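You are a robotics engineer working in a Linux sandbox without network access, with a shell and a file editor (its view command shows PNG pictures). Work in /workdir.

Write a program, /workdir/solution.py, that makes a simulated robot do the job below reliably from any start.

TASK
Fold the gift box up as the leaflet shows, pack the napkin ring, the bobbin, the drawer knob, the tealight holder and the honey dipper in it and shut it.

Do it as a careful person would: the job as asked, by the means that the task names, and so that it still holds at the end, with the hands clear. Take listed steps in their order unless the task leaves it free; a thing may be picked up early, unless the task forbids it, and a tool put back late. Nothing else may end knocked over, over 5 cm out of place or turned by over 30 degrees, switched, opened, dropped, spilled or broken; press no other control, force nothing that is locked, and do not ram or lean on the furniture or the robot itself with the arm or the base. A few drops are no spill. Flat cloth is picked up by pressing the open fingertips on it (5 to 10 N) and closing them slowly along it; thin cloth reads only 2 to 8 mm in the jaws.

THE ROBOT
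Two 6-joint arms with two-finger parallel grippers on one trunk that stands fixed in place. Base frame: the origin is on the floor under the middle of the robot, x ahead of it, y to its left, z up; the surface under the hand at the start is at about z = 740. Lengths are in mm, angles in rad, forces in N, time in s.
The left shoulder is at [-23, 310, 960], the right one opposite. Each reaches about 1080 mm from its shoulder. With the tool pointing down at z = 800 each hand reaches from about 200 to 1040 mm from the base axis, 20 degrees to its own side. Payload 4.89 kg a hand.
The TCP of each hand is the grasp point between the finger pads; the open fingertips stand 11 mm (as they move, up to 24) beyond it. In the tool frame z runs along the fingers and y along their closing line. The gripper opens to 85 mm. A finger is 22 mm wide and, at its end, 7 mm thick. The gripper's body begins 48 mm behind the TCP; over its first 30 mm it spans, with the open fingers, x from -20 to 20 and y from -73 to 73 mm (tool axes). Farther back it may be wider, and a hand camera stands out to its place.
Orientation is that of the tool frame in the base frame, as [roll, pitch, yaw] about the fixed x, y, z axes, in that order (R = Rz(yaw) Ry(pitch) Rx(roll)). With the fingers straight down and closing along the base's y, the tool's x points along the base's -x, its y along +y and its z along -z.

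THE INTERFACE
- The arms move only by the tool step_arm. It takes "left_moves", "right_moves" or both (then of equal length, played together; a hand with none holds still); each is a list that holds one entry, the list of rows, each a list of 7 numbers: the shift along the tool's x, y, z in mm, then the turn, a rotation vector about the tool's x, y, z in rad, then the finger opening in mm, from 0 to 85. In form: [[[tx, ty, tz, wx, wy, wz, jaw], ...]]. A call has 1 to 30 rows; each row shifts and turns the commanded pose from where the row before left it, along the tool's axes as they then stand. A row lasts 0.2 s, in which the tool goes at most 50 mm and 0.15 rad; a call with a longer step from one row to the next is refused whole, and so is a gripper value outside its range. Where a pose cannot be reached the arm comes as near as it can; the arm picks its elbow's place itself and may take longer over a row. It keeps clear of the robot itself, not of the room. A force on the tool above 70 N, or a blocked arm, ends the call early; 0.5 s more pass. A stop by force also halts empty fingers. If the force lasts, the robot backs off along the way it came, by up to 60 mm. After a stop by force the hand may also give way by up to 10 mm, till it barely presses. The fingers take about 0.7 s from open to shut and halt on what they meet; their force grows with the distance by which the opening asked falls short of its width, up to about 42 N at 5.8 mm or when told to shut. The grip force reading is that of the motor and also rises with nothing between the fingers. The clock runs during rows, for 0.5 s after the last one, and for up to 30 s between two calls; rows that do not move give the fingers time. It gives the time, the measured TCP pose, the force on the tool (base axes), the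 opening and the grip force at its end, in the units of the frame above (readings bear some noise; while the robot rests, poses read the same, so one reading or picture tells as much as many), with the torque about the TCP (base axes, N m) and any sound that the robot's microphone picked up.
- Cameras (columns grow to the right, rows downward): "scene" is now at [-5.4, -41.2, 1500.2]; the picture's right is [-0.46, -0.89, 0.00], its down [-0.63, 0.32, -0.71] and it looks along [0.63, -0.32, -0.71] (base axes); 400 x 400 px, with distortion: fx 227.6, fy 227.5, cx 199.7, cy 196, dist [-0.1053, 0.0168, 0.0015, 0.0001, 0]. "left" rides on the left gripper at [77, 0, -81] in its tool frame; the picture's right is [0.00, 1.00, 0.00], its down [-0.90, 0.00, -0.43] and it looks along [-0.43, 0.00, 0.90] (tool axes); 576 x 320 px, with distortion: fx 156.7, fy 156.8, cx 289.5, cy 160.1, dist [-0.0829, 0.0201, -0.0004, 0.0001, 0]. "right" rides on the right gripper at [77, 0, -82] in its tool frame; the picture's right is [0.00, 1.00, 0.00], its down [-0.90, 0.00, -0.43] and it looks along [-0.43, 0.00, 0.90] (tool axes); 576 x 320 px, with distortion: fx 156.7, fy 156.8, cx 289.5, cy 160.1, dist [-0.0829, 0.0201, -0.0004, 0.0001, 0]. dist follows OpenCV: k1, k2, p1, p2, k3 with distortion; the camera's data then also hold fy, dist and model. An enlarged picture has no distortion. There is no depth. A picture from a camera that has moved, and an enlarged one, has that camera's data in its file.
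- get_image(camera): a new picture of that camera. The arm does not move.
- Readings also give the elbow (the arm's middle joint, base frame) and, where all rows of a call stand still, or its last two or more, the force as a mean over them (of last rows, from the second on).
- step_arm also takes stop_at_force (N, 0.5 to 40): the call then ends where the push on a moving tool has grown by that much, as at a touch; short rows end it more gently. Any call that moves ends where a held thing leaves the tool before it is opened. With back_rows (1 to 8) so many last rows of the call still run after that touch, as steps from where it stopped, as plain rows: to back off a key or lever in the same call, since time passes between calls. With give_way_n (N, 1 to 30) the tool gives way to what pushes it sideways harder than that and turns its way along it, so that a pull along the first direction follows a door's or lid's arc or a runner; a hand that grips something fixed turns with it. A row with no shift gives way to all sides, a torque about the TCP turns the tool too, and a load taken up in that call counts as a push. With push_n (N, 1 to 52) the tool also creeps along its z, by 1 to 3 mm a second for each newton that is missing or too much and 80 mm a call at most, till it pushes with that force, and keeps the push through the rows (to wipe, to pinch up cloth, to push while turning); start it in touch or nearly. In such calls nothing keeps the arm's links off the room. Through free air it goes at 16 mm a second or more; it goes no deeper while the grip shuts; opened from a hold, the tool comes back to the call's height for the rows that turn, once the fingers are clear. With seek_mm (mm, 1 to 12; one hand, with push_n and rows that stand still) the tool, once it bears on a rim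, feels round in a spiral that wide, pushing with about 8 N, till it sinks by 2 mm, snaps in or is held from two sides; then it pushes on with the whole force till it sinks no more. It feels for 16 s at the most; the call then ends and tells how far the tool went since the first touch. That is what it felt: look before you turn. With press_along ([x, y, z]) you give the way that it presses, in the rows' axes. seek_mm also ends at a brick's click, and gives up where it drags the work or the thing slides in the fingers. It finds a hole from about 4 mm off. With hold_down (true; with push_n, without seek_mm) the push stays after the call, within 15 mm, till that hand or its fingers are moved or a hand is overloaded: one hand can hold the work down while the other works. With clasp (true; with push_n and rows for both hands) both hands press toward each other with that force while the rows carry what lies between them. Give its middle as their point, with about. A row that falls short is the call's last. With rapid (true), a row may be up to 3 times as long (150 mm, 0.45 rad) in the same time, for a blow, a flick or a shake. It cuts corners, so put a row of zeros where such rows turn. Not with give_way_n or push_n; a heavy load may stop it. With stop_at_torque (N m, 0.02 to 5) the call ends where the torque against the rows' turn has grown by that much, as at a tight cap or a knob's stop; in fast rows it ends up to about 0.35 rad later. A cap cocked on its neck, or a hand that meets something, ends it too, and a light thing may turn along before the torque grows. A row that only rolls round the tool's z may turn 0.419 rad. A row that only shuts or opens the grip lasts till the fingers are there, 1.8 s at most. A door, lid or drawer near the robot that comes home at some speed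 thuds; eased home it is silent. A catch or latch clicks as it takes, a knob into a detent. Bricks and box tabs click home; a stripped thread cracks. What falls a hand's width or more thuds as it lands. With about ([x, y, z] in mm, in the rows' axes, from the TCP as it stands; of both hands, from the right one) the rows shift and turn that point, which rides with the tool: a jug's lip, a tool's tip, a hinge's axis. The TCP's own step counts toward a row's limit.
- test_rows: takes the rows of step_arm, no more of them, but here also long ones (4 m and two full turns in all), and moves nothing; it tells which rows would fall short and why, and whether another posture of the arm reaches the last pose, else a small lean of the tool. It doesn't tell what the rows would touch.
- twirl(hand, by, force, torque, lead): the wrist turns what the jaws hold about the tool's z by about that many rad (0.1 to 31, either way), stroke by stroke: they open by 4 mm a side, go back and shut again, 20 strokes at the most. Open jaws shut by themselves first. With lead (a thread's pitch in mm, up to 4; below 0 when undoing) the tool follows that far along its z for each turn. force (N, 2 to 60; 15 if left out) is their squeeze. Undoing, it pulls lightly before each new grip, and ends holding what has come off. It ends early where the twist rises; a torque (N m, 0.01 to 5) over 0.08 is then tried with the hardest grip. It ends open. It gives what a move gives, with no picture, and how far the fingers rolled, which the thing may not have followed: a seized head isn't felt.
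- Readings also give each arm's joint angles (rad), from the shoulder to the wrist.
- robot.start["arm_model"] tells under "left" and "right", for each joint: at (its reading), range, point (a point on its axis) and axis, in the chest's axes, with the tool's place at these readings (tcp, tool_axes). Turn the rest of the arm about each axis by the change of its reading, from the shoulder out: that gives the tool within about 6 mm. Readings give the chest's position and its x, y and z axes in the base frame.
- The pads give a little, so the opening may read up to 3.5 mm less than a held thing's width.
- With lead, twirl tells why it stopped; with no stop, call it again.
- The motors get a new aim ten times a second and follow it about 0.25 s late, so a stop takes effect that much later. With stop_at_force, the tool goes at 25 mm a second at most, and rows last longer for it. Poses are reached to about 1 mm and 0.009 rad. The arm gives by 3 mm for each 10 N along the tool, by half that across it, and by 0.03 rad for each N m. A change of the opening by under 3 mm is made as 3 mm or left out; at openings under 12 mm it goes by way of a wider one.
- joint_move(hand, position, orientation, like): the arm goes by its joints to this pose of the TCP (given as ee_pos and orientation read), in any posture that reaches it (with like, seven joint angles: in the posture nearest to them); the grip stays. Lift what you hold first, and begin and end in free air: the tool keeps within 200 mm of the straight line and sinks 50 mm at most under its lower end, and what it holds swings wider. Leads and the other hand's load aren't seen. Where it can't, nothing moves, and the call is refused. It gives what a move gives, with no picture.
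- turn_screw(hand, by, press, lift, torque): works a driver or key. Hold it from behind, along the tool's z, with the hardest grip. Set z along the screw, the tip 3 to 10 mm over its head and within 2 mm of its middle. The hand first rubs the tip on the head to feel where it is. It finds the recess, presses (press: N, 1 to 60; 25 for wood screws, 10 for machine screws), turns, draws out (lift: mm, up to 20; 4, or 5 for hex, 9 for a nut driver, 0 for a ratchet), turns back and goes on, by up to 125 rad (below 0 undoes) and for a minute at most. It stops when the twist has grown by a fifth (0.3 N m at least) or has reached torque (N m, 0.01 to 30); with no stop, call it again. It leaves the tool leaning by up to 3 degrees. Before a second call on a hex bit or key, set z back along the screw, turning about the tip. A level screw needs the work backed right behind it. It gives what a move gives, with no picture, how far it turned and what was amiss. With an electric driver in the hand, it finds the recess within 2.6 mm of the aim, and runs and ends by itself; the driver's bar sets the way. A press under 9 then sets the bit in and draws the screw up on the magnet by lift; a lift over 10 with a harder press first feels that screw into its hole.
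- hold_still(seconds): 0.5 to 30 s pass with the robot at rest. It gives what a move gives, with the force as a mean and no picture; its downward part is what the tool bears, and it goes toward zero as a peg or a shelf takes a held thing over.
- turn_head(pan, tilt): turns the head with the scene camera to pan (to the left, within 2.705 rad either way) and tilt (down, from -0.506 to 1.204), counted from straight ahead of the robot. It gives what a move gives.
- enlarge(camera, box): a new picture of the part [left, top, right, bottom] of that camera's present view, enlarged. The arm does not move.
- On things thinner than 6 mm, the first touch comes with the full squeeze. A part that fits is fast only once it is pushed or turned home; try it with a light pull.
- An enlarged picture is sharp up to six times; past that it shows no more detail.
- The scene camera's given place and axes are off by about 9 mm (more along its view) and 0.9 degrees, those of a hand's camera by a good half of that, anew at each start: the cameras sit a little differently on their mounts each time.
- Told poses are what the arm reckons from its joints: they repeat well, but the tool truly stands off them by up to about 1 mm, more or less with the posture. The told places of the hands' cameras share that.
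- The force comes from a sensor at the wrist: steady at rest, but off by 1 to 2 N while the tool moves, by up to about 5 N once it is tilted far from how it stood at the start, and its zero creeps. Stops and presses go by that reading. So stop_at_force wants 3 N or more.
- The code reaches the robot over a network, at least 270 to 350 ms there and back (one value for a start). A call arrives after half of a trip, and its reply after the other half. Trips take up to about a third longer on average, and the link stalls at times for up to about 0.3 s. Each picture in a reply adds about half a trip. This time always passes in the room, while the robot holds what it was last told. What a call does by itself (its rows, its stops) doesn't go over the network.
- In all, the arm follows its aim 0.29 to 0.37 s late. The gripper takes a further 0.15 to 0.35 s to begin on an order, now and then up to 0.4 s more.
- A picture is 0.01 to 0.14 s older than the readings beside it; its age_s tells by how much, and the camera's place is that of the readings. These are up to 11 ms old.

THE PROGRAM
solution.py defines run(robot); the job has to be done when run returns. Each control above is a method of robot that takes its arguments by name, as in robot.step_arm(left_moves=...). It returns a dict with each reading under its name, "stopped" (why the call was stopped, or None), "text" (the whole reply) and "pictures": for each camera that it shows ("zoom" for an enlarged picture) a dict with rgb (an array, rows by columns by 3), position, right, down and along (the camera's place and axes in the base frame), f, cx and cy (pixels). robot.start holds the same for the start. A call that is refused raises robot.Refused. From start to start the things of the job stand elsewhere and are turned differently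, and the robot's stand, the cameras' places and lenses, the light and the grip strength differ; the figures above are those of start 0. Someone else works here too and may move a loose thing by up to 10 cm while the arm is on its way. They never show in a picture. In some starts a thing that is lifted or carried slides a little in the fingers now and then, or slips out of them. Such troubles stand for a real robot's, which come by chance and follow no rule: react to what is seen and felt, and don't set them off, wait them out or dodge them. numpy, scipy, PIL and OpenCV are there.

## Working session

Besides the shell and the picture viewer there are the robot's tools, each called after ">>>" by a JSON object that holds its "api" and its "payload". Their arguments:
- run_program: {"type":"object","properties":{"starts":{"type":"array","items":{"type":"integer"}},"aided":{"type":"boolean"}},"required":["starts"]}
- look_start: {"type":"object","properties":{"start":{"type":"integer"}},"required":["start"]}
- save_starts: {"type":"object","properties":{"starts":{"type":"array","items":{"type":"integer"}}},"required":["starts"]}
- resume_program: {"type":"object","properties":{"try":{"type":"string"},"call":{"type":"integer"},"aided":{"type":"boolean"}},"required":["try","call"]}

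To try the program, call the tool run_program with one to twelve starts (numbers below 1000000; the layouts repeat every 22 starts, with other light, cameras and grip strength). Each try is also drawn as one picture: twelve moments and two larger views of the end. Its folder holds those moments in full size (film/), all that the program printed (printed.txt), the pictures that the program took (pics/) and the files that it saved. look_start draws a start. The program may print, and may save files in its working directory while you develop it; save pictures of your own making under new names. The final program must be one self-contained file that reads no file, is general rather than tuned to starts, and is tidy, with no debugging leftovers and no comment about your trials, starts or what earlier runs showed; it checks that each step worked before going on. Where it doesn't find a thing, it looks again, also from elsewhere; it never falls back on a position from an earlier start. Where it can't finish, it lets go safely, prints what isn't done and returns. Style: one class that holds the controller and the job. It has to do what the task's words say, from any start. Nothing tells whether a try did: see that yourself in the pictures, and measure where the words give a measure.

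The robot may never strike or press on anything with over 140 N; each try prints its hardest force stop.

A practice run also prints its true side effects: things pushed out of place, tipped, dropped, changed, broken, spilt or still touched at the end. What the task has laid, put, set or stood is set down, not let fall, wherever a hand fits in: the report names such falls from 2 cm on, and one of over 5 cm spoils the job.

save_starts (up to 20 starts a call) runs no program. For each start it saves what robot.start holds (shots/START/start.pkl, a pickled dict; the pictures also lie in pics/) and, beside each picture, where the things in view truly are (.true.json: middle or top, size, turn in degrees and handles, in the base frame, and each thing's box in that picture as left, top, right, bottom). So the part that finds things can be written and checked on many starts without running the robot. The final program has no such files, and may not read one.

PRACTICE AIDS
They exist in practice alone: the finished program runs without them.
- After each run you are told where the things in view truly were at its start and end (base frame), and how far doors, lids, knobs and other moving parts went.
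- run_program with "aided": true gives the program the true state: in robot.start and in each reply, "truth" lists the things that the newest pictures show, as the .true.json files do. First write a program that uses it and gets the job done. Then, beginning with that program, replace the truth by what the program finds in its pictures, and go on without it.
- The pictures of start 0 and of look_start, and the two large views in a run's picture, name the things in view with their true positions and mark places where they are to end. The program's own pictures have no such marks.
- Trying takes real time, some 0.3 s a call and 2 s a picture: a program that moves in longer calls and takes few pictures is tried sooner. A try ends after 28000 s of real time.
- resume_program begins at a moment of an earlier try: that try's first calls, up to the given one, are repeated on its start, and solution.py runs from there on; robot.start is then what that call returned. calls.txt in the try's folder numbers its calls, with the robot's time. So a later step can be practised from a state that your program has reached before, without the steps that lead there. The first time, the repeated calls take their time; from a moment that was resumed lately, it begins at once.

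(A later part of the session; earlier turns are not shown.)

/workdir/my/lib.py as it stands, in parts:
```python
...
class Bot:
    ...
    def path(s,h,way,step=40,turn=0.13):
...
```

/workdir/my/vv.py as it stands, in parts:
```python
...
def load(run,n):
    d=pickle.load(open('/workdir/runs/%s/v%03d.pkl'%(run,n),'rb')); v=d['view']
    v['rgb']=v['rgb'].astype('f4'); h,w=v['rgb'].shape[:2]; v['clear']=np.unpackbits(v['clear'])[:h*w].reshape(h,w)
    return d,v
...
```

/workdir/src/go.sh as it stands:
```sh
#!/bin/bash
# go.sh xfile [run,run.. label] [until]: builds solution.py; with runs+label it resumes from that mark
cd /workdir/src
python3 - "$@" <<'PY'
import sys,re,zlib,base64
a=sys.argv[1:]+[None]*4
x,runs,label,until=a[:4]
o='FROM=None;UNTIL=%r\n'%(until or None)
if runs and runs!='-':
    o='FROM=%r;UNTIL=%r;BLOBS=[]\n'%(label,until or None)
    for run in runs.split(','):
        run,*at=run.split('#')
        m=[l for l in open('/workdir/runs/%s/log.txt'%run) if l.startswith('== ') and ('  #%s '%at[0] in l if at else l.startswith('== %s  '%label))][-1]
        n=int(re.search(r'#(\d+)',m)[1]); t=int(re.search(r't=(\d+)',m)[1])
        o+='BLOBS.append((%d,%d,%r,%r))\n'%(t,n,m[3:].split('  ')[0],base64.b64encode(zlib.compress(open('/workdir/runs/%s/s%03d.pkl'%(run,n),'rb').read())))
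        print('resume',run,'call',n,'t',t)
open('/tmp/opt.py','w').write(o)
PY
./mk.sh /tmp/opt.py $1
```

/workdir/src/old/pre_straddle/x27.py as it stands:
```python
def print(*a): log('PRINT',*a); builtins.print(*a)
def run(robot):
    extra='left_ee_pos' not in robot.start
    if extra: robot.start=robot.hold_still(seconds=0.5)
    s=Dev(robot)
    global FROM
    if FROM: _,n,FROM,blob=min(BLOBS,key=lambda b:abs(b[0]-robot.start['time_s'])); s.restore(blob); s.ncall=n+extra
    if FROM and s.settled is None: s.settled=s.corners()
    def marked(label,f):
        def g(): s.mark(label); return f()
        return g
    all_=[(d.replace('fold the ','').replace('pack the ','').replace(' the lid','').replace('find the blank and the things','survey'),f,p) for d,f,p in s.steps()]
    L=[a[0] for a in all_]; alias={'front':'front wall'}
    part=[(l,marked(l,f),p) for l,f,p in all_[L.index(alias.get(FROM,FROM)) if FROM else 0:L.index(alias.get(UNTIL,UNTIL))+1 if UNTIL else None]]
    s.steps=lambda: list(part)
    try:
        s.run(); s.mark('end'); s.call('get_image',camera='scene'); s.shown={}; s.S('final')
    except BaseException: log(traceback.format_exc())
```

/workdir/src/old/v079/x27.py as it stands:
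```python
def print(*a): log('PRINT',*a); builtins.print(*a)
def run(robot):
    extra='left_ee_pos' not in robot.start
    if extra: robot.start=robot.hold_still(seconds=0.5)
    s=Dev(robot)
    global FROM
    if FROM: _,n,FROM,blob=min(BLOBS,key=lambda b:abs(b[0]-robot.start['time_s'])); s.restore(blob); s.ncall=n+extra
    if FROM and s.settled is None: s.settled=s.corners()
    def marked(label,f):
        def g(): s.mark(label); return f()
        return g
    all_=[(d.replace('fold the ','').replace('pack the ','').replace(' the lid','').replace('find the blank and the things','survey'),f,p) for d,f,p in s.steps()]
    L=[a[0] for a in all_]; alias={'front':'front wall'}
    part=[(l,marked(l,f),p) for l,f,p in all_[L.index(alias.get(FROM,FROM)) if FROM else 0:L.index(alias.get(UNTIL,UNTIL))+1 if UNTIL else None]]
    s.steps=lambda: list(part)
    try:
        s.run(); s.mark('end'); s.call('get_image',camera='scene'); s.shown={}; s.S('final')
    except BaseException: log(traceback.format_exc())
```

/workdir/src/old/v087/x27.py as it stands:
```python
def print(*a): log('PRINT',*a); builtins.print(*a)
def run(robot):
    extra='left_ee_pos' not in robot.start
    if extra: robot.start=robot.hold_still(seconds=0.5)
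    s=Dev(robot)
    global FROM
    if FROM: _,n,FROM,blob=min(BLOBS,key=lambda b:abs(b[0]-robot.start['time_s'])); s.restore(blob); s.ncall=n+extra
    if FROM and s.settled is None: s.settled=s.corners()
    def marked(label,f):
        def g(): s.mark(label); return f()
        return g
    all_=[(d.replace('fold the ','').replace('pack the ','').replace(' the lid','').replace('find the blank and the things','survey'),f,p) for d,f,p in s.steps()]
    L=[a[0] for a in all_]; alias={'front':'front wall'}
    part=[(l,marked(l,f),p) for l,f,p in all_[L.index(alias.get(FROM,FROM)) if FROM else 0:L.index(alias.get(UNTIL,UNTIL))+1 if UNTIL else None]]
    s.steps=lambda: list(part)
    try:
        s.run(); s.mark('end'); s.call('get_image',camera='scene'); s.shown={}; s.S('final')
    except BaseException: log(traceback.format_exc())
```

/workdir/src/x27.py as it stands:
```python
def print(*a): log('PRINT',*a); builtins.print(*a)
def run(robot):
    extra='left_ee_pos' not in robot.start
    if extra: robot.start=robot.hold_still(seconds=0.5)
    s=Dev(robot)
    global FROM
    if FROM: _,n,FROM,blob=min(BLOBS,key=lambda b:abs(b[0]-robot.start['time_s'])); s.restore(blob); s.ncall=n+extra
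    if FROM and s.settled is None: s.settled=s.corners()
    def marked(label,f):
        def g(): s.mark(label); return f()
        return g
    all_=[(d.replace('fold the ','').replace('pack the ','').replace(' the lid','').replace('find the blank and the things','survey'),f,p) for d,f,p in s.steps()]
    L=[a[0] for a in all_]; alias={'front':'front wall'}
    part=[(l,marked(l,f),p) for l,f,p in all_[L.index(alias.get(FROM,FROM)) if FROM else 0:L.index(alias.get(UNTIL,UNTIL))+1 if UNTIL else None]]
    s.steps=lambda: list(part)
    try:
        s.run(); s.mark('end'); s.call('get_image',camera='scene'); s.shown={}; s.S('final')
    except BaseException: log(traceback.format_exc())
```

```bash
cd /workdir; cat > my/camstat.py <<'EOF'
import pickle,sys,glob,os,numpy as np,cv2
rows=[]
for d in sorted(glob.glob('/workdir/shots/7*'),key=lambda p:int(os.path.basename(p))):
    n=int(os.path.basename(d))
    st=pickle.load(open(d+'/start.pkl','rb'))
    o=[n]
    for c in ('scene','left','right'):
        rgb=st['pictures'][c]['rgb'].astype(np.float32)
        b=cv2.GaussianBlur(rgb,(0,0),1)
        lit=b.sum(-1)>110
        w=(b[...,0]-b[...,2])/(b.sum(-1)+30)
        g=rgb.mean(-1)
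        lap=np.abs(cv2.Laplacian(cv2.GaussianBlur(g,(0,0),0.7),cv2.CV_32F))
        green=np.median((b[...,1]*2/(b[...,0]+b[...,2]+1e-3))[lit])
        o+= [np.percentile(w[lit],40 if c=='scene' else 5),green,np.median(g[lit]),np.median(np.abs(g-cv2.GaussianBlur(g,(0,0),1.5))[lit]),np.percentile(lap,99.5)/np.median(g[lit])*100,(rgb.max(-1)>250).mean()]
    rows.append(o)
R=np.array(rows)
for k,c in enumerate(('scene','left','right')):
  for j,nm in enumerate(('cast','green','bright','noise','sharp','sat')):
    v=R[:,1+6*k+j]; o=np.argsort(v)
    print(c,nm,'med %.3f'%np.median(v),'lo',[(int(R[i,0])%1000,round(v[i],3)) for i in o[:3]],'hi',[(int(R[i,0])%1000,round(v[i],3)) for i in o[::-1][:3]])
EOF
python3 my/camstat.py | sed 's/np.float64//g'
```

```text
scene cast med -0.002 lo [(32, (-0.037)), (88, (-0.031)), (26, (-0.029))] hi [(66, (0.046)), (72, (0.045)), (71, (0.039))]
scene green med 1.017 lo [(10, (0.996)), (2, (1.0)), (103, (1.0))] hi [(91, (1.044)), (48, (1.04)), (64, (1.036))]
scene bright med 141.000 lo [(90, (112.667)), (42, (124.333)), (94, (124.333))] hi [(0, (183.333)), (96, (173.0)), (97, (170.0))]
scene noise med 1.137 lo [(77, (0.624)), (95, (0.648)), (27, (0.655))] hi [(75, (1.987)), (111, (1.912)), (47, (1.896))]
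scene sharp med 30.860 lo [(63, (21.902)), (73, (23.618)), (88, (24.098))] hi [(45, (44.53)), (57, (44.272)), (4, (42.108))]
scene sat med 0.016 lo [(6, (0.0)), (42, (0.0)), (85, (0.0))] hi [(0, (0.106)), (37, (0.085)), (96, (0.066))]
left cast med -0.029 lo [(17, (-0.087)), (5, (-0.075)), (90, (-0.068))] hi [(110, (0.062)), (118, (0.024)), (23, (0.01))]
left green med 1.006 lo [(84, (0.971)), (23, (0.977)), (118, (0.977))] hi [(74, (1.057)), (41, (1.024)), (59, (1.023))]
left bright med 146.667 lo [(44, (112.667)), (112, (117.667)), (40, (120.0))] hi [(81, (172.333)), (63, (172.0)), (13, (171.667))]
left noise med 1.189 lo [(52, (0.706)), (54, (0.724)), (43, (0.735))] hi [(18, (2.011)), (107, (1.977)), (15, (1.917))]
left sharp med 25.097 lo [(23, (13.322)), (52, (14.797)), (70, (15.484))] hi [(117, (37.168)), (44, (35.984)), (75, (35.892))]
left sat med 0.000 lo [(2, (0.0)), (14, (0.0)), (10, (0.0))] hi [(62, (0.07)), (17, (0.049)), (81, (0.048))]
right cast med -0.030 lo [(101, (-0.069)), (20, (-0.06)), (22, (-0.053))] hi [(17, (0.018)), (114, (0.013)), (110, (0.007))]
right green med 1.009 lo [(99, (0.989)), (1, (0.991)), (106, (0.992))] hi [(101, (1.045)), (98, (1.042)), (29, (1.035))]
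right bright med 146.667 lo [(69, (113.333)), (44, (118.0)), (105, (119.333))] hi [(100, (177.0)), (43, (172.333)), (52, (170.0))]
right noise med 1.488 lo [(85, (0.9)), (91, (0.911)), (24, (0.922))] hi [(48, (2.419)), (78, (2.241)), (56, (2.236))]
right sharp med 23.593 lo [(35, (13.54)), (24, (13.86)), (85, (13.876))] hi [(106, (36.421)), (87, (33.522)), (86, (33.104))]
right sat med 0.000 lo [(7, (0.0)), (6, (0.0)), (4, (0.0))] hi [(43, (0.067)), (49, (0.055)), (100, (0.053))]
```

```bash
cd /workdir/src; ./go.sh x27.py; grep -c . ../solution.py
```

```text
1795
```

>>> {"api": "run_program", "payload": {"starts": [600014,700017,700110,700090,700044,700023,700101,700074,700066,700000,700100,700085], "aided": true}}

```text
start 600014: the program ran to its end; ended at 846 s after 325 calls; force stops 0; side effects: none; picture: runs/111_start600014/film.png
truly, at the start (base frame, mm): gift box middle [687.0, 411.0, 741.0], turned 38.0 degrees; napkin ring middle [1005.0, 265.0, 751.0], turned -43.0 degrees; gift box inside top [686.0, 412.0, 743.0], turned 38.0 degrees; bobbin middle [922.0, 261.0, 752.0], turned -74.0 degrees; drawer knob middle [920.0, 74.0, 752.0], turned -161.0 degrees; tealight holder middle [815.0, 15.0, 751.0], turned -86.0 degrees; honey dipper middle [1084.0, 185.0, 751.0], turned 48.0 degrees; gift box left back ear middle [515.0, 437.0, 741.0], turned to 0.0 degrees (shut 90.0, open 0.0); gift box back wall middle [610.0, 510.0, 741.0], turned to -0.0 degrees (shut 90.0, open 0.0); gift box left lid wing middle [447.0, 541.0, 741.0], turned to 0.0 degrees (shut 90.0, open 0.0); gift box left side middle [591.0, 337.0, 741.0], turned to 0.0 degrees (shut 90.0, open 0.0); gift box lid middle [537.0, 606.0, 741.0], turned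 to 0.0 degrees (shut 90.0, open 0.0); gift box right back ear middle [706.0, 583.0, 741.0], turned to 0.0 degrees (shut 90.0, open 0.0); gift box right lid wing middle [623.0, 676.0, 741.0], turned to 0.0 degrees (shut 90.0, open 0.0); gift box lid flap middle [466.0, 698.0, 741.0], turned to 0.0 degrees (shut 90.0, open 0.0); gift box right side middle [783.0, 484.0, 741.0], turned to 0.0 degrees (shut 90.0, open 0.0)
truly, at the end (base frame, mm): gift box middle [595.0, 272.0, 741.0], turned 44.0 degrees; napkin ring middle [618.0, 309.0, 754.0], turned -29.0 degrees; gift box inside top [594.0, 273.0, 743.0], turned 44.0 degrees; bobbin middle [605.0, 217.0, 755.0], turned -120.0 degrees; tealight holder middle [556.0, 243.0, 754.0], turned -34.0 degrees; honey dipper middle [553.0, 322.0, 754.0], turned -131.0 degrees; gift box right back ear middle [578.0, 392.0, 766.0], turned to 89.4 degrees (shut 90.0, open 0.0); gift box back wall middle [524.0, 347.0, 766.0], turned to 87.5 degrees (shut 90.0, open 0.0)
truly, parts that move: gift box left back ear turns from 90 (shut) to 0 (open) degrees: 0 at the start, -76.2 to 159.9 on the way, 89.4 at the end; gift box back wall turns from 90 (shut) to 0 (open) degrees: -0 at the start, -0 to 90.5 on the way, 87.5 at the end; gift box left lid wing turns from 90 (shut) to 0 (open) degrees: 0 at the start, 0 to 172 on the way, 97.5 at the end; gift box left side turns from 90 (shut) to 0 (open) degrees: 0 at the start, 0 to 160.1 on the way, 89.3 at the end; gift box lid turns from 90 (shut) to 0 (open) degrees: 0 at the start, -1.9 to 93 on the way, 93 at the end; gift box right back ear turns from 90 (shut) to 0 (open) degrees: 0 at the start, -78.9 to 160.5 on the way, 89.4 at the end; gift box right lid wing turns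 from 90 (shut) to 0 (open) degrees: 0 at the start, 0 to 172 on the way, 96.8 at the end; gift box lid flap turns from 90 (shut) to 0 (open) degrees: 0 at the start, 0 to 131.7 on the way, 86.7 at the end
The box is folded, packed and shut.

start 700017: the program ran to its end; ended at 830 s after 324 calls; force stops 0; side effects: none; picture: runs/111_start700017/film.png
truly, at the start (base frame, mm): gift box middle [703.0, 302.0, 741.0], turned 33.0 degrees; napkin ring middle [835.0, 62.0, 751.0], turned -70.0 degrees; gift box inside top [702.0, 303.0, 743.0], turned 33.0 degrees; bobbin middle [1040.0, 184.0, 752.0], turned 117.0 degrees; drawer knob middle [972.0, 322.0, 752.0], turned 37.0 degrees; tealight holder middle [908.0, 397.0, 751.0], turned 89.0 degrees; honey dipper middle [949.0, 127.0, 751.0], turned -150.0 degrees; gift box lid middle [569.0, 509.0, 741.0], turned to 0.0 degrees (shut 90.0, open 0.0); gift box right lid wing middle [660.0, 572.0, 741.0], turned to 0.0 degrees (shut 90.0, open 0.0); gift box back wall middle [634.0, 408.0, 741.0], turned to -0.0 degrees (shut 90.0, open 0.0); gift box right back ear middle [736.0, 473.0, 741.0], turned to 0.0 degrees (shut 90.0, open 0.0); gift box lid flap middle [506.0, 606.0, 741.0], turned to 0.0 degrees (shut 90.0, open 0.0); gift box left lid wing middle [474.0, 451.0, 741.0], turned to 0.0 degrees (shut 90.0, open 0.0); gift box left back ear middle [533.0, 342.0, 741.0], turned to 0.0 degrees (shut 90.0, open 0.0); gift box left front ear middle [670.0, 130.0, 741.0], turned to -0.0 degrees (shut 90.0, open 0.0); gift box right side middle [804.0, 368.0, 741.0], turned to 0.0 degrees (shut 90.0, open 0.0)
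truly, at the end (base frame, mm): gift box middle [652.0, 293.0, 741.0], turned 43.0 degrees; napkin ring middle [673.0, 333.0, 754.0], turned -88.0 degrees; gift box inside top [651.0, 294.0, 743.0], turned 43.0 degrees; drawer knob middle [706.0, 289.0, 755.0], turned 8.0 degrees; tealight holder middle [613.0, 267.0, 754.0], turned 131.0 degrees; honey dipper middle [605.0, 345.0, 754.0], turned -139.0 degrees
truly, parts that move: gift box lid turns from 90 (shut) to 0 (open) degrees: 0 at the start, -0.8 to 92.9 on the way, 92.9 at the end; gift box right lid wing turns from 90 (shut) to 0 (open) degrees: 0 at the start, 0 to 172 on the way, 96.5 at the end; gift box back wall turns from 90 (shut) to 0 (open) degrees: -0 at the start, -0 to 90.5 on the way, 87.4 at the end; gift box right back ear turns from 90 (shut) to 0 (open) degrees: 0 at the start, -78.9 to 159.9 on the way, 89.4 at the end; gift box lid flap turns from 90 (shut) to 0 (open) degrees: 0 at the start, 0 to 130.7 on the way, 86.7 at the end; gift box left lid wing turns from 90 (shut) to 0 (open) degrees: 0 at the start, 0 to 172 on the way, 97.2 at the end; gift box left back ear turns from 90 (shut) to 0 (open) degrees: 0 at the start, -76 to 157.1 on the way, 89.4 at the end; gift box left front ear turns from 90 (shut) to 0 (open) degrees: -0 at the start, -76.1 to 141.9 on the way, 89.6 at the end
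The box is folded, packed and shut.

start 700110: the program ran to its end; ended at 830 s after 334 calls; force stops 0; side effects: none; picture: runs/111_start700110/film.png
truly, at the start (base frame, mm): gift box middle [618.0, -179.0, 741.0], turned 22.0 degrees; napkin ring middle [669.0, -522.0, 751.0], turned -101.0 degrees; gift box inside top [617.0, -178.0, 743.0], turned 22.0 degrees; bobbin middle [820.0, -598.0, 752.0], turned 119.0 degrees; drawer knob middle [853.0, -504.0, 752.0], turned -8.0 degrees; tealight holder middle [693.0, -419.0, 751.0], turned -27.0 degrees; honey dipper middle [586.0, -500.0, 751.0], turned 117.0 degrees; gift box left lid wing middle [421.0, 11.0, 741.0], turned to 0.0 degrees (shut 90.0, open 0.0); gift box left back ear middle [459.0, -108.0, 741.0], turned to 0.0 degrees (shut 90.0, open 0.0); gift box lid middle [526.0, 49.0, 741.0], turned to 0.0 degrees (shut 90.0, open 0.0); gift box back wall middle [571.0, -63.0, 741.0], turned to -0.0 degrees (shut 90.0, open 0.0); gift box lid flap middle [482.0, 157.0, 741.0], turned to 0.0 degrees (shut 90.0, open 0.0); gift box left side middle [506.0, -224.0, 741.0], turned to 0.0 degrees (shut 90.0, open 0.0); gift box right lid wing middle [627.0, 94.0, 741.0], turned to 0.0 degrees (shut 90.0, open 0.0); gift box right back ear middle [683.0, -18.0, 741.0], turned to 0.0 degrees (shut 90.0, open 0.0); gift box left front ear middle [553.0, -343.0, 741.0], turned to -0.0 degrees (shut 90.0, open 0.0)
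truly, at the end (base frame, mm): gift box middle [559.0, -145.0, 741.0], turned 4.0 degrees; napkin ring middle [601.0, -130.0, 754.0], turned -111.0 degrees; gift box inside top [559.0, -143.0, 743.0], turned 4.0 degrees; bobbin middle [536.0, -197.0, 755.0], turned -121.0 degrees; drawer knob middle [597.0, -186.0, 755.0], turned 71.0 degrees; tealight holder middle [512.0, -144.0, 754.0], turned 22.0 degrees; honey dipper middle [559.0, -78.0, 754.0], turned -177.0 degrees; vane middle [545.0, 483.0, 768.0], turned -90.0 degrees; vane middle [601.0, 483.0, 768.0], turned -90.0 degrees; vane hub middle [570.0, 655.0, 749.0], turned -90.0 degrees; vane middle [657.0, 483.0, 768.0], turned -90.0 degrees
truly, parts that move: gift box left lid wing turns from 90 (shut) to 0 (open) degrees: 0 at the start, 0 to 172 on the way, 97.9 at the end; gift box left back ear turns from 90 (shut) to 0 (open) degrees: 0 at the start, -73.3 to 163 on the way, 89.4 at the end; gift box lid turns from 90 (shut) to 0 (open) degrees: 0 at the start, -2.5 to 93.2 on the way, 93.2 at the end; gift box back wall turns from 90 (shut) to 0 (open) degrees: -0 at the start, -0 to 90.5 on the way, 87.5 at the end; gift box lid flap turns from 90 (shut) to 0 (open) degrees: 0 at the start, 0 to 131.4 on the way, 86.5 at the end; gift box left side turns from 90 (shut) to 0 (open) degrees: 0 at the start, 0 to 159.2 on the way, 89.6 at the end; gift box right lid wing turns from 90 (shut) to 0 (open) degrees: 0 at the start, 0 to 172 on the way, 96.9 at the end; gift box right back ear turns from 90 (shut) to 0 (open) degrees: 0 at the start, -77.7 to 160 on the way, 89.4 at the end
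The box is folded, packed and shut.

start 700090: the program ran to its end; ended at 908 s after 341 calls; force stops 0; side effects: none; picture: runs/111_start700090/film.png
truly, at the start (base frame, mm): gift box middle [801.0, 324.0, 741.0], turned 26.0 degrees; napkin ring middle [886.0, 77.0, 751.0], turned -81.0 degrees; gift box inside top [801.0, 325.0, 743.0], turned 26.0 degrees; bobbin middle [988.0, 106.0, 752.0], turned -123.0 degrees; drawer knob middle [998.0, 261.0, 754.0], turned 143.0 degrees; tealight holder middle [948.0, 5.0, 751.0], turned -142.0 degrees; honey dipper middle [1083.0, 193.0, 751.0], turned -175.0 degrees; gift box left lid wing middle [593.0, 500.0, 741.0], turned to 0.0 degrees (shut 90.0, open 0.0); gift box left back ear middle [638.0, 384.0, 741.0], turned to 0.0 degrees (shut 90.0, open 0.0); gift box lid middle [694.0, 545.0, 741.0], turned to 0.0 degrees (shut 90.0, open 0.0); gift box back wall middle [747.0, 437.0, 741.0], turned to -0.0 degrees (shut 90.0, open 0.0); gift box left side middle [693.0, 271.0, 741.0], turned to 0.0 degrees (shut 90.0, open 0.0); gift box lid flap middle [643.0, 650.0, 741.0], turned to 0.0 degrees (shut 90.0, open 0.0); gift box right lid wing middle [792.0, 597.0, 741.0], turned to 0.0 degrees (shut 90.0, open 0.0); gift box right back ear middle [855.0, 489.0, 741.0], turned to 0.0 degrees (shut 90.0, open 0.0); gift box left front ear middle [749.0, 157.0, 741.0], turned to -0.0 degrees (shut 90.0, open 0.0)
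truly, at the end (base frame, mm): gift box middle [608.0, 260.0, 741.0], turned 44.0 degrees; napkin ring middle [624.0, 296.0, 754.0], turned -112.0 degrees; gift box inside top [607.0, 261.0, 743.0], turned 44.0 degrees; drawer knob middle [661.0, 258.0, 755.0], turned 131.0 degrees; tealight holder middle [568.0, 241.0, 754.0], turned 172.0 degrees; honey dipper middle [564.0, 304.0, 754.0], turned 44.0 degrees; gift box right back ear middle [591.0, 380.0, 766.0], turned to 89.4 degrees (shut 90.0, open 0.0)
truly, parts that move: gift box left lid wing turns from 90 (shut) to 0 (open) degrees: 0 at the start, 0 to 171.9 on the way, 97.9 at the end; gift box left back ear turns from 90 (shut) to 0 (open) degrees: 0 at the start, -74.5 to 158.5 on the way, 89.4 at the end; gift box lid turns from 90 (shut) to 0 (open) degrees: 0 at the start, -1.9 to 93.7 on the way, 93.7 at the end; gift box back wall turns from 90 (shut) to 0 (open) degrees: -0 at the start, -0 to 90.5 on the way, 88 at the end; gift box left side turns from 90 (shut) to 0 (open) degrees: 0 at the start, 0 to 159.6 on the way, 89.5 at the end; gift box lid flap turns from 90 (shut) to 0 (open) degrees: 0 at the start, 0 to 130.4 on the way, 86.1 at the end; gift box right lid wing turns from 90 (shut) to 0 (open) degrees: 0 at the start, 0 to 172 on the way, 97.1 at the end; gift box right back ear turns from 90 (shut) to 0 (open) degrees: 0 at the start, -78.9 to 157.2 on the way, 89.4 at the end
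The box is folded, packed and shut.

start 700044: the program ran to its end; ended at 829 s after 331 calls; force stops 0; side effects: none; picture: runs/111_start700044/film.png
truly, at the start (base frame, mm): gift box middle [618.0, -179.0, 741.0], turned 22.0 degrees; napkin ring middle [669.0, -522.0, 751.0], turned -101.0 degrees; gift box inside top [617.0, -178.0, 743.0], turned 22.0 degrees; bobbin middle [820.0, -598.0, 752.0], turned 119.0 degrees; drawer knob middle [853.0, -504.0, 752.0], turned -8.0 degrees; tealight holder middle [693.0, -419.0, 751.0], turned -27.0 degrees; honey dipper middle [586.0, -500.0, 751.0], turned 117.0 degrees; gift box back wall middle [571.0, -63.0, 741.0], turned to -0.0 degrees (shut 90.0, open 0.0); gift box lid middle [526.0, 49.0, 741.0], turned to 0.0 degrees (shut 90.0, open 0.0); gift box left back ear middle [459.0, -108.0, 741.0], turned to 0.0 degrees (shut 90.0, open 0.0); gift box right back ear middle [683.0, -18.0, 741.0], turned to 0.0 degrees (shut 90.0, open 0.0); gift box left lid wing middle [421.0, 11.0, 741.0], turned to 0.0 degrees (shut 90.0, open 0.0); gift box right lid wing middle [627.0, 94.0, 741.0], turned to 0.0 degrees (shut 90.0, open 0.0); gift box left side middle [506.0, -224.0, 741.0], turned to 0.0 degrees (shut 90.0, open 0.0); gift box right side middle [730.0, -134.0, 741.0], turned to 0.0 degrees (shut 90.0, open 0.0); gift box lid flap middle [482.0, 157.0, 741.0], turned to 0.0 degrees (shut 90.0, open 0.0)
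truly, at the end (base frame, mm): gift box middle [574.0, -151.0, 741.0], turned 3.0 degrees; napkin ring middle [608.0, -136.0, 754.0], turned -22.0 degrees; gift box inside top [574.0, -149.0, 743.0], turned 3.0 degrees; bobbin middle [546.0, -200.0, 755.0], turned -152.0 degrees; drawer knob middle [611.0, -192.0, 755.0], turned 71.0 degrees; tealight holder middle [530.0, -140.0, 754.0], turned 36.0 degrees; honey dipper middle [572.0, -83.0, 754.0], turned -177.0 degrees; vane middle [545.0, 483.0, 768.0], turned -90.0 degrees; vane middle [601.0, 483.0, 768.0], turned -90.0 degrees; vane hub middle [570.0, 655.0, 749.0], turned -90.0 degrees; vane middle [657.0, 483.0, 768.0], turned -90.0 degrees
truly, parts that move: gift box back wall turns from 90 (shut) to 0 (open) degrees: -0 at the start, -0 to 90.5 on the way, 87.5 at the end; gift box lid turns from 90 (shut) to 0 (open) degrees: 0 at the start, -3 to 93.4 on the way, 93.4 at the end; gift box left back ear turns from 90 (shut) to 0 (open) degrees: 0 at the start, -75.3 to 159.2 on the way, 89.4 at the end; gift box right back ear turns from 90 (shut) to 0 (open) degrees: 0 at the start, -77.6 to 159.2 on the way, 89.4 at the end; gift box left lid wing turns from 90 (shut) to 0 (open) degrees: 0 at the start, 0 to 172 on the way, 97.8 at the end; gift box right lid wing turns from 90 (shut) to 0 (open) degrees: 0 at the start, 0 to 172 on the way, 97 at the end; gift box left side turns from 90 (shut) to 0 (open) degrees: 0 at the start, 0 to 159.8 on the way, 89.5 at the end; gift box right side turns from 90 (shut) to 0 (open) degrees: 0 at the start, 0 to 160.5 on the way, 89.5 at the end
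The box is folded, packed and shut.

start 700023: the program ran to its end; ended at 868 s after 326 calls; force stops 0; side effects: none; picture: runs/111_start700023/film.png
truly, at the start (base frame, mm): gift box middle [699.0, 420.0, 742.0], turned 23.0 degrees; napkin ring middle [845.0, 39.0, 751.0], turned -7.0 degrees; gift box inside top [698.0, 421.0, 743.0], turned 23.0 degrees; bobbin middle [939.0, 270.0, 752.0], turned 171.0 degrees; drawer knob middle [973.0, 146.0, 752.0], turned -112.0 degrees; tealight holder middle [1026.0, 200.0, 751.0], turned -174.0 degrees; honey dipper middle [882.0, 130.0, 751.0], turned -31.0 degrees; gift box left side middle [587.0, 373.0, 742.0], turned to -0.0 degrees (shut 90.0, open 0.0); gift box left back ear middle [539.0, 489.0, 742.0], turned to -0.0 degrees (shut 90.0, open 0.0); gift box left front ear middle [636.0, 256.0, 742.0], turned to -0.0 degrees (shut 90.0, open 0.0); gift box back wall middle [650.0, 536.0, 742.0], turned to -0.1 degrees (shut 90.0, open 0.0); gift box left lid wing middle [500.0, 608.0, 741.0], turned to 0.0 degrees (shut 90.0, open 0.0); gift box front wall middle [747.0, 304.0, 742.0], turned to -0.0 degrees (shut 90.0, open 0.0); gift box wall top middle [757.0, 278.0, 742.0], turned to 0.0 degrees (shut 90.0, open 0.0); gift box inner wall middle [768.0, 254.0, 742.0], turned to 0.0 degrees (shut 90.0, open 0.0); gift box lid middle [604.0, 647.0, 741.0], turned to 0.1 degrees (shut 90.0, open 0.0)
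truly, at the end (base frame, mm): gift box middle [634.0, 309.0, 741.0], turned 45.0 degrees; gift box inside top [633.0, 310.0, 743.0], turned 45.0 degrees; bobbin middle [646.0, 255.0, 755.0], turned 109.0 degrees; drawer knob middle [689.0, 306.0, 755.0], turned -128.0 degrees; tealight holder middle [597.0, 289.0, 754.0], turned 111.0 degrees; honey dipper middle [586.0, 353.0, 754.0], turned 44.0 degrees; gift box back wall middle [562.0, 382.0, 766.0], turned to 87.8 degrees (shut 90.0, open 0.0); gift box left back ear middle [516.0, 330.0, 765.0], turned to 89.4 degrees (shut 90.0, open 0.0)
truly, parts that move: gift box left side turns from 90 (shut) to 0 (open) degrees: -0 at the start, -0 to 160.1 on the way, 90.1 at the end; gift box left back ear turns from 90 (shut) to 0 (open) degrees: -0 at the start, -76.1 to 159.2 on the way, 89.4 at the end; gift box left front ear turns from 90 (shut) to 0 (open) degrees: -0 at the start, -76.2 to 139.7 on the way, 89.6 at the end; gift box back wall turns from 90 (shut) to 0 (open) degrees: -0.1 at the start, -0.1 to 90.5 on the way, 87.8 at the end; gift box left lid wing turns from 90 (shut) to 0 (open) degrees: 0 at the start, 0 to 172 on the way, 96.4 at the end; gift box front wall turns from 90 (shut) to 0 (open) degrees: -0 at the start, -0 to 93.2 on the way, 89.4 at the end; gift box wall top turns from 90 (shut) to 0 (open) degrees: 0 at the start, 0 to 97.9 on the way, 90.3 at the end; gift box inner wall turns from 90 (shut) to 0 (open) degrees: 0 at the start, 0 to 109.8 on the way, 88.8 at the end
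The box is folded, packed and shut.

start 700101: the program ran to its end; ended at 867 s after 334 calls; force stops 0; side effects: none; picture: runs/111_start700101/film.png
truly, at the start (base frame, mm): gift box middle [662.0, 376.0, 742.0], turned 51.0 degrees; napkin ring middle [960.0, 247.0, 751.0], turned 22.0 degrees; gift box inside top [661.0, 377.0, 743.0], turned 51.0 degrees; bobbin middle [921.0, 340.0, 752.0], turned 7.0 degrees; drawer knob middle [1027.0, 325.0, 752.0], turned -66.0 degrees; tealight holder middle [728.0, 102.0, 751.0], turned 20.0 degrees; honey dipper middle [893.0, 103.0, 751.0], turned -42.0 degrees; gift box left lid wing middle [398.0, 445.0, 741.0], turned to 0.0 degrees (shut 90.0, open 0.0); gift box left back ear middle [489.0, 360.0, 742.0], turned to -0.0 degrees (shut 90.0, open 0.0); gift box lid middle [469.0, 530.0, 741.0], turned to 0.1 degrees (shut 90.0, open 0.0); gift box back wall middle [564.0, 455.0, 742.0], turned to -0.1 degrees (shut 90.0, open 0.0); gift box lid flap middle [379.0, 602.0, 741.0], turned to -0.0 degrees (shut 90.0, open 0.0); gift box right lid wing middle [536.0, 618.0, 741.0], turned to 0.0 degrees (shut 90.0, open 0.0); gift box left side middle [587.0, 282.0, 742.0], turned to -0.0 degrees (shut 90.0, open 0.0); gift box right back ear middle [639.0, 548.0, 742.0], turned to -0.0 degrees (shut 90.0, open 0.0); gift box right side middle [737.0, 470.0, 742.0], turned to -0.0 degrees (shut 90.0, open 0.0)
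truly, at the end (base frame, mm): gift box middle [600.0, 276.0, 741.0], turned 44.0 degrees; napkin ring middle [621.0, 315.0, 754.0], turned 5.0 degrees; gift box inside top [599.0, 277.0, 743.0], turned 44.0 degrees; bobbin middle [612.0, 221.0, 755.0], turned -38.0 degrees; drawer knob middle [656.0, 271.0, 755.0], turned 68.0 degrees; tealight holder middle [560.0, 256.0, 754.0], turned 79.0 degrees; gift box right back ear middle [581.0, 395.0, 766.0], turned to 89.4 degrees (shut 90.0, open 0.0); gift box back wall middle [528.0, 349.0, 766.0], turned to 87.5 degrees (shut 90.0, open 0.0)
truly, parts that move: gift box left lid wing turns from 90 (shut) to 0 (open) degrees: 0 at the start, 0 to 171.2 on the way, 96.9 at the end; gift box left back ear turns from 90 (shut) to 0 (open) degrees: -0 at the start, -75.5 to 159.6 on the way, 89.4 at the end; gift box lid turns from 90 (shut) to 0 (open) degrees: 0.1 at the start, -0.7 to 93.3 on the way, 93.3 at the end; gift box back wall turns from 90 (shut) to 0 (open) degrees: -0.1 at the start, -0.1 to 90.5 on the way, 87.5 at the end; gift box lid flap turns from 90 (shut) to 0 (open) degrees: -0 at the start, -0 to 130.4 on the way, 86.4 at the end; gift box right lid wing turns from 90 (shut) to 0 (open) degrees: 0 at the start, 0 to 172 on the way, 97.3 at the end; gift box left side turns from 90 (shut) to 0 (open) degrees: -0 at the start, -0 to 159.9 on the way, 89.3 at the end; gift box right back ear turns from 90 (shut) to 0 (open) degrees: -0 at the start, -78.9 to 158.1 on the way, 89.4 at the end
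The box is folded, packed and shut.

start 700074: the program ran to its end; ended at 900 s after 343 calls; force stops 0; side effects: none; picture: runs/111_start700074/film.png
truly, at the start (base frame, mm): gift box middle [692.0, 354.0, 741.0], turned 82.0 degrees; napkin ring middle [913.0, 176.0, 751.0], turned -137.0 degrees; gift box inside top [691.0, 354.0, 743.0], turned 82.0 degrees; bobbin middle [1064.0, 129.0, 752.0], turned 169.0 degrees; drawer knob middle [1000.0, 214.0, 752.0], turned -65.0 degrees; tealight holder middle [770.0, 136.0, 751.0], turned -68.0 degrees; honey dipper middle [847.0, 30.0, 751.0], turned 84.0 degrees; gift box right back ear middle [585.0, 491.0, 741.0], turned to 0.0 degrees (shut 90.0, open 0.0); gift box right side middle [709.0, 474.0, 741.0], turned to 0.0 degrees (shut 90.0, open 0.0); gift box back wall middle [568.0, 371.0, 741.0], turned to -0.0 degrees (shut 90.0, open 0.0); gift box right lid wing middle [460.0, 498.0, 741.0], turned to 0.0 degrees (shut 90.0, open 0.0); gift box lid middle [448.0, 388.0, 741.0], turned to 0.0 degrees (shut 90.0, open 0.0); gift box right front ear middle [835.0, 456.0, 741.0], turned to -0.0 degrees (shut 90.0, open 0.0); gift box left back ear middle [552.0, 252.0, 741.0], turned to 0.0 degrees (shut 90.0, open 0.0); gift box front wall middle [817.0, 337.0, 741.0], turned to -0.0 degrees (shut 90.0, open 0.0); gift box left side middle [676.0, 235.0, 741.0], turned to 0.0 degrees (shut 90.0, open 0.0)
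truly, at the end (base frame, mm): gift box middle [619.0, 252.0, 741.0], turned 44.0 degrees; gift box inside top [618.0, 253.0, 743.0], turned 44.0 degrees; tealight holder middle [583.0, 236.0, 754.0], turned -70.0 degrees; honey dipper middle [575.0, 299.0, 754.0], turned 44.0 degrees
truly, parts that move: gift box right back ear turns from 90 (shut) to 0 (open) degrees: 0 at the start, -78.9 to 160.3 on the way, 89.5 at the end; gift box right side turns from 90 (shut) to 0 (open) degrees: 0 at the start, 0 to 161 on the way, 89.1 at the end; gift box back wall turns from 90 (shut) to 0 (open) degrees: -0 at the start, -0 to 90.5 on the way, 87.5 at the end; gift box right lid wing turns from 90 (shut) to 0 (open) degrees: 0 at the start, 0 to 172 on the way, 96.3 at the end; gift box lid turns from 90 (shut) to 0 (open) degrees: 0 at the start, -1.5 to 94.4 on the way, 94.4 at the end; gift box right front ear turns from 90 (shut) to 0 (open) degrees: -0 at the start, -78.9 to 141.6 on the way, 89.6 at the end; gift box left back ear turns from 90 (shut) to 0 (open) degrees: 0 at the start, -74.6 to 159.5 on the way, 89.5 at the end; gift box front wall turns from 90 (shut) to 0 (open) degrees: -0 at the start, -0 to 92.9 on the way, 89.4 at the end
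The box is folded, packed and shut.

start 700066: the program ran to its end; ended at 813 s after 336 calls; force stops 0; side effects: none; picture: runs/111_start700066/film.png
truly, at the start (base frame, mm): gift box middle [618.0, -179.0, 741.0], turned 22.0 degrees; napkin ring middle [669.0, -522.0, 751.0], turned -101.0 degrees; gift box inside top [617.0, -178.0, 743.0], turned 22.0 degrees; bobbin middle [820.0, -598.0, 752.0], turned 119.0 degrees; drawer knob middle [853.0, -504.0, 752.0], turned -8.0 degrees; tealight holder middle [693.0, -419.0, 751.0], turned -27.0 degrees; honey dipper middle [586.0, -500.0, 751.0], turned 117.0 degrees; gift box left back ear middle [459.0, -108.0, 741.0], turned to 0.0 degrees (shut 90.0, open 0.0); gift box back wall middle [571.0, -63.0, 741.0], turned to -0.0 degrees (shut 90.0, open 0.0); gift box left lid wing middle [421.0, 11.0, 741.0], turned to 0.0 degrees (shut 90.0, open 0.0); gift box left side middle [506.0, -224.0, 741.0], turned to 0.0 degrees (shut 90.0, open 0.0); gift box lid middle [526.0, 49.0, 741.0], turned to 0.0 degrees (shut 90.0, open 0.0); gift box right back ear middle [683.0, -18.0, 741.0], turned to 0.0 degrees (shut 90.0, open 0.0); gift box right lid wing middle [627.0, 94.0, 741.0], turned to 0.0 degrees (shut 90.0, open 0.0); gift box lid flap middle [482.0, 157.0, 741.0], turned to 0.0 degrees (shut 90.0, open 0.0); gift box right side middle [730.0, -134.0, 741.0], turned to 0.0 degrees (shut 90.0, open 0.0)
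truly, at the end (base frame, mm): gift box middle [574.0, -149.0, 741.0], turned 6.0 degrees; napkin ring middle [613.0, -131.0, 754.0], turned -49.0 degrees; gift box inside top [574.0, -147.0, 743.0], turned 6.0 degrees; bobbin middle [548.0, -199.0, 755.0], turned 80.0 degrees; drawer knob middle [613.0, -185.0, 755.0], turned -47.0 degrees; tealight holder middle [531.0, -145.0, 754.0], turned 24.0 degrees; honey dipper middle [569.0, -80.0, 754.0], turned -174.0 degrees; vane middle [545.0, 483.0, 768.0], turned -90.0 degrees; vane middle [601.0, 483.0, 768.0], turned -90.0 degrees; vane hub middle [570.0, 655.0, 749.0], turned -90.0 degrees; vane middle [657.0, 483.0, 768.0], turned -90.0 degrees
truly, parts that move: gift box left back ear turns from 90 (shut) to 0 (open) degrees: 0 at the start, -75 to 158.3 on the way, 89.5 at the end; gift box back wall turns from 90 (shut) to 0 (open) degrees: -0 at the start, -0 to 90.5 on the way, 88.3 at the end; gift box left lid wing turns from 90 (shut) to 0 (open) degrees: 0 at the start, 0 to 172 on the way, 97.3 at the end; gift box left side turns from 90 (shut) to 0 (open) degrees: 0 at the start, 0 to 159.7 on the way, 89.2 at the end; gift box lid turns from 90 (shut) to 0 (open) degrees: 0 at the start, -1.3 to 92.2 on the way, 92.2 at the end; gift box right back ear turns from 90 (shut) to 0 (open) degrees: 0 at the start, -77.9 to 156.9 on the way, 89.5 at the end; gift box right lid wing turns from 90 (shut) to 0 (open) degrees: 0 at the start, 0 to 172 on the way, 96.7 at the end; gift box lid flap turns from 90 (shut) to 0 (open) degrees: 0 at the start, 0 to 129.4 on the way, 87.7 at the end
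The box is folded, packed and shut.

start 700000: the program ran to its end; ended at 837 s after 329 calls; force stops 0; side effects: none; picture: runs/111_start700000/film.png
truly, at the start (base frame, mm): gift box middle [618.0, -179.0, 741.0], turned 22.0 degrees; napkin ring middle [669.0, -522.0, 751.0], turned -101.0 degrees; gift box inside top [617.0, -178.0, 743.0], turned 22.0 degrees; bobbin middle [820.0, -598.0, 752.0], turned 119.0 degrees; drawer knob middle [853.0, -504.0, 752.0], turned -8.0 degrees; tealight holder middle [693.0, -419.0, 751.0], turned -27.0 degrees; honey dipper middle [586.0, -500.0, 751.0], turned 117.0 degrees; gift box left back ear middle [459.0, -108.0, 741.0], turned to 0.0 degrees (shut 90.0, open 0.0); gift box left lid wing middle [421.0, 11.0, 741.0], turned to 0.0 degrees (shut 90.0, open 0.0); gift box back wall middle [571.0, -63.0, 741.0], turned to -0.0 degrees (shut 90.0, open 0.0); gift box lid middle [526.0, 49.0, 741.0], turned to 0.0 degrees (shut 90.0, open 0.0); gift box left side middle [506.0, -224.0, 741.0], turned to 0.0 degrees (shut 90.0, open 0.0); gift box lid flap middle [482.0, 157.0, 741.0], turned to 0.0 degrees (shut 90.0, open 0.0); gift box right lid wing middle [627.0, 94.0, 741.0], turned to 0.0 degrees (shut 90.0, open 0.0); gift box right back ear middle [683.0, -18.0, 741.0], turned to 0.0 degrees (shut 90.0, open 0.0); gift box right side middle [730.0, -134.0, 741.0], turned to 0.0 degrees (shut 90.0, open 0.0)
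truly, at the end (base frame, mm): gift box middle [577.0, -152.0, 741.0], turned 3.0 degrees; napkin ring middle [617.0, -136.0, 754.0], turned -113.0 degrees; gift box inside top [577.0, -150.0, 743.0], turned 3.0 degrees; bobbin middle [548.0, -197.0, 755.0], turned -121.0 degrees; tealight holder middle [528.0, -146.0, 754.0], turned 21.0 degrees; honey dipper middle [576.0, -84.0, 754.0], turned -177.0 degrees; vane middle [545.0, 483.0, 768.0], turned -90.0 degrees; vane middle [601.0, 483.0, 768.0], turned -90.0 degrees; vane hub middle [570.0, 655.0, 749.0], turned -90.0 degrees; vane middle [657.0, 483.0, 768.0], turned -90.0 degrees
truly, parts that move: gift box left back ear turns from 90 (shut) to 0 (open) degrees: 0 at the start, -76.7 to 158.5 on the way, 89.4 at the end; gift box left lid wing turns from 90 (shut) to 0 (open) degrees: 0 at the start, 0 to 172 on the way, 97.9 at the end; gift box back wall turns from 90 (shut) to 0 (open) degrees: -0 at the start, -0 to 90.5 on the way, 87.5 at the end; gift box lid turns from 90 (shut) to 0 (open) degrees: 0 at the start, -1.9 to 93.2 on the way, 93.2 at the end; gift box left side turns from 90 (shut) to 0 (open) degrees: 0 at the start, 0 to 160.2 on the way, 89.3 at the end; gift box lid flap turns from 90 (shut) to 0 (open) degrees: 0 at the start, 0 to 128.6 on the way, 86.5 at the end; gift box right lid wing turns from 90 (shut) to 0 (open) degrees: 0 at the start, 0 to 172 on the way, 97.3 at the end; gift box right back ear turns from 90 (shut) to 0 (open) degrees: 0 at the start, -78.1 to 155.8 on the way, 89.4 at the end
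The box is folded, packed and shut.

start 700100: the program ran to its end; ended at 843 s after 321 calls; force stops 0; side effects: none; picture: runs/111_start700100/film.png
truly, at the start (base frame, mm): gift box middle [746.0, 207.0, 741.0], turned 53.0 degrees; napkin ring middle [1022.0, 186.0, 751.0], turned 85.0 degrees; gift box inside top [744.0, 208.0, 743.0], turned 53.0 degrees; bobbin middle [881.0, 124.0, 755.0], turned 32.0 degrees; drawer knob middle [991.0, 92.0, 752.0], turned -140.0 degrees; tealight holder middle [1112.0, 269.0, 751.0], turned -147.0 degrees; honey dipper middle [843.0, 25.0, 752.0], turned -35.0 degrees; gift box lid middle [548.0, 354.0, 741.0], turned to 0.0 degrees (shut 90.0, open 0.0); gift box left front ear middle [776.0, 34.0, 741.0], turned to 0.0 degrees (shut 90.0, open 0.0); gift box left lid wing middle [479.0, 267.0, 741.0], turned to 0.0 degrees (shut 90.0, open 0.0); gift box left side middle [674.0, 110.0, 741.0], turned to 0.0 degrees (shut 90.0, open 0.0); gift box lid flap middle [455.0, 423.0, 741.0], turned to 0.0 degrees (shut 90.0, open 0.0); gift box right lid wing middle [612.0, 445.0, 741.0], turned to 0.0 degrees (shut 90.0, open 0.0); gift box back wall middle [645.0, 282.0, 741.0], turned to -0.0 degrees (shut 90.0, open 0.0); gift box left back ear middle [573.0, 185.0, 741.0], turned to 0.0 degrees (shut 90.0, open 0.0); gift box right back ear middle [717.0, 378.0, 741.0], turned to 0.0 degrees (shut 90.0, open 0.0)
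truly, at the end (base frame, mm): gift box middle [613.0, 249.0, 741.0], turned 46.0 degrees; napkin ring middle [1022.0, 186.0, 751.0], turned 85.0 degrees; gift box inside top [612.0, 250.0, 743.0], turned 46.0 degrees; bobbin middle [920.0, 346.0, 752.0], turned 31.0 degrees; drawer knob middle [991.0, 92.0, 752.0], turned -140.0 degrees; tealight holder middle [1112.0, 269.0, 751.0], turned -147.0 degrees; honey dipper middle [568.0, 297.0, 754.0], turned -134.0 degrees; gift box lid flap middle [391.0, 466.0, 877.0], turned to 66.8 degrees (shut 90.0, open 0.0); gift box right lid wing middle [516.0, 469.0, 827.0], turned to 97.3 degrees (shut 90.0, open 0.0); gift box lid middle [449.0, 409.0, 809.0], turned to 7.3 degrees (shut 90.0, open 0.0); gift box left lid wing middle [391.0, 341.0, 827.0], turned to 97.8 degrees (shut 90.0, open 0.0)
truly, parts that move: gift box lid turns from 90 (shut) to 0 (open) degrees: 0 at the start, -0.6 to 27.5 on the way, 7.3 at the end; gift box left front ear turns from 90 (shut) to 0 (open) degrees: 0 at the start, -76.1 to 141.4 on the way, 89.6 at the end; gift box left lid wing turns from 90 (shut) to 0 (open) degrees: 0 at the start, 0 to 172 on the way, 97.8 at the end; gift box left side turns from 90 (shut) to 0 (open) degrees: 0 at the start, 0 to 160 on the way, 89.9 at the end; gift box lid flap turns from 90 (shut) to 0 (open) degrees: 0 at the start, 0 to 130.6 on the way, 66.8 at the end; gift box right lid wing turns from 90 (shut) to 0 (open) degrees: 0 at the start, 0 to 172 on the way, 97.3 at the end; gift box back wall turns from 90 (shut) to 0 (open) degrees: -0 at the start, -0 to 27.6 on the way, 23 at the end; gift box left back ear turns from 90 (shut) to 0 (open) degrees: 0 at the start, -76.1 to 157.2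 on the way, 83.9 at the end
Trying again: no hand can take the tealight holder to its place.
Trying again: no hand can take the tealight holder to its place.
Trying again: no hand can take the tealight holder to its place.
Trying again: no hand can take the tealight holder to its place.
Trying again: no hand can take the tealight holder to its place.
Trying again: no hand can take the tealight holder to its place.
Trying again: no hand can take the tealight holder to its place.
Not done: tealight holder; napkin ring; bobbin; drawer knob; shut

start 700085: the program ran to its end; ended at 1016 s after 393 calls; force stops 0; side effects: none; picture: runs/111_start700085/film.png
truly, at the start (base frame, mm): gift box middle [645.0, 525.0, 742.0], turned 90.0 degrees; napkin ring middle [965.0, 378.0, 751.0], turned -121.0 degrees; gift box inside top [643.0, 525.0, 743.0], turned 90.0 degrees; bobbin middle [815.0, 161.0, 752.0], turned 18.0 degrees; drawer knob middle [1050.0, 190.0, 752.0], turned 20.0 degrees; tealight holder middle [887.0, 342.0, 751.0], turned -85.0 degrees; honey dipper middle [896.0, 135.0, 751.0], turned 70.0 degrees; gift box back wall middle [519.0, 526.0, 742.0], turned to -0.1 degrees (shut 90.0, open 0.0); gift box right back ear middle [520.0, 647.0, 742.0], turned to -0.0 degrees (shut 90.0, open 0.0); gift box lid middle [398.0, 527.0, 741.0], turned to 0.1 degrees (shut 90.0, open 0.0); gift box left back ear middle [519.0, 406.0, 742.0], turned to -0.0 degrees (shut 90.0, open 0.0); gift box right lid wing middle [396.0, 638.0, 741.0], turned to 0.0 degrees (shut 90.0, open 0.0); gift box right side middle [645.0, 646.0, 742.0], turned to -0.0 degrees (shut 90.0, open 0.0); gift box left lid wing middle [395.0, 416.0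, 741.0], turned to 0.0 degrees (shut 90.0, open 0.0); gift box left side middle [644.0, 405.0, 742.0], turned to -0.0 degrees (shut 90.0, open 0.0); gift box lid flap middle [282.0, 527.0, 741.0], turned to -0.0 degrees (shut 90.0, open 0.0)
truly, at the end (base frame, mm): gift box middle [693.0, 334.0, 741.0], turned 45.0 degrees; napkin ring middle [716.0, 377.0, 754.0], turned -106.0 degrees; gift box inside top [692.0, 335.0, 743.0], turned 45.0 degrees; bobbin middle [706.0, 284.0, 755.0], turned -145.0 degrees; tealight holder middle [656.0, 311.0, 754.0], turned -25.0 degrees; honey dipper middle [644.0, 379.0, 754.0], turned 45.0 degrees
truly, parts that move: gift box back wall turns from 90 (shut) to 0 (open) degrees: -0.1 at the start, -0.1 to 90.5 on the way, 88 at the end; gift box right back ear turns from 90 (shut) to 0 (open) degrees: -0 at the start, -78.6 to 160 on the way, 89.4 at the end; gift box lid turns from 90 (shut) to 0 (open) degrees: 0.1 at the start, -2.2 to 92.3 on the way, 92.3 at the end; gift box left back ear turns from 90 (shut) to 0 (open) degrees: -0 at the start, -74.6 to 167.9 on the way, 89.5 at the end; gift box right lid wing turns from 90 (shut) to 0 (open) degrees: 0 at the start, 0 to 172 on the way, 97 at the end; gift box right side turns from 90 (shut) to 0 (open) degrees: -0 at the start, -0 to 160.8 on the way, 89 at the end; gift box left lid wing turns from 90 (shut) to 0 (open) degrees: 0 at the start, 0 to 171.9 on the way, 98 at the end; gift box left side turns from 90 (shut) to 0 (open) degrees: -0 at the start, -0 to 159.6 on the way, 90 at the end
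The box is folded, packed and shut.
```

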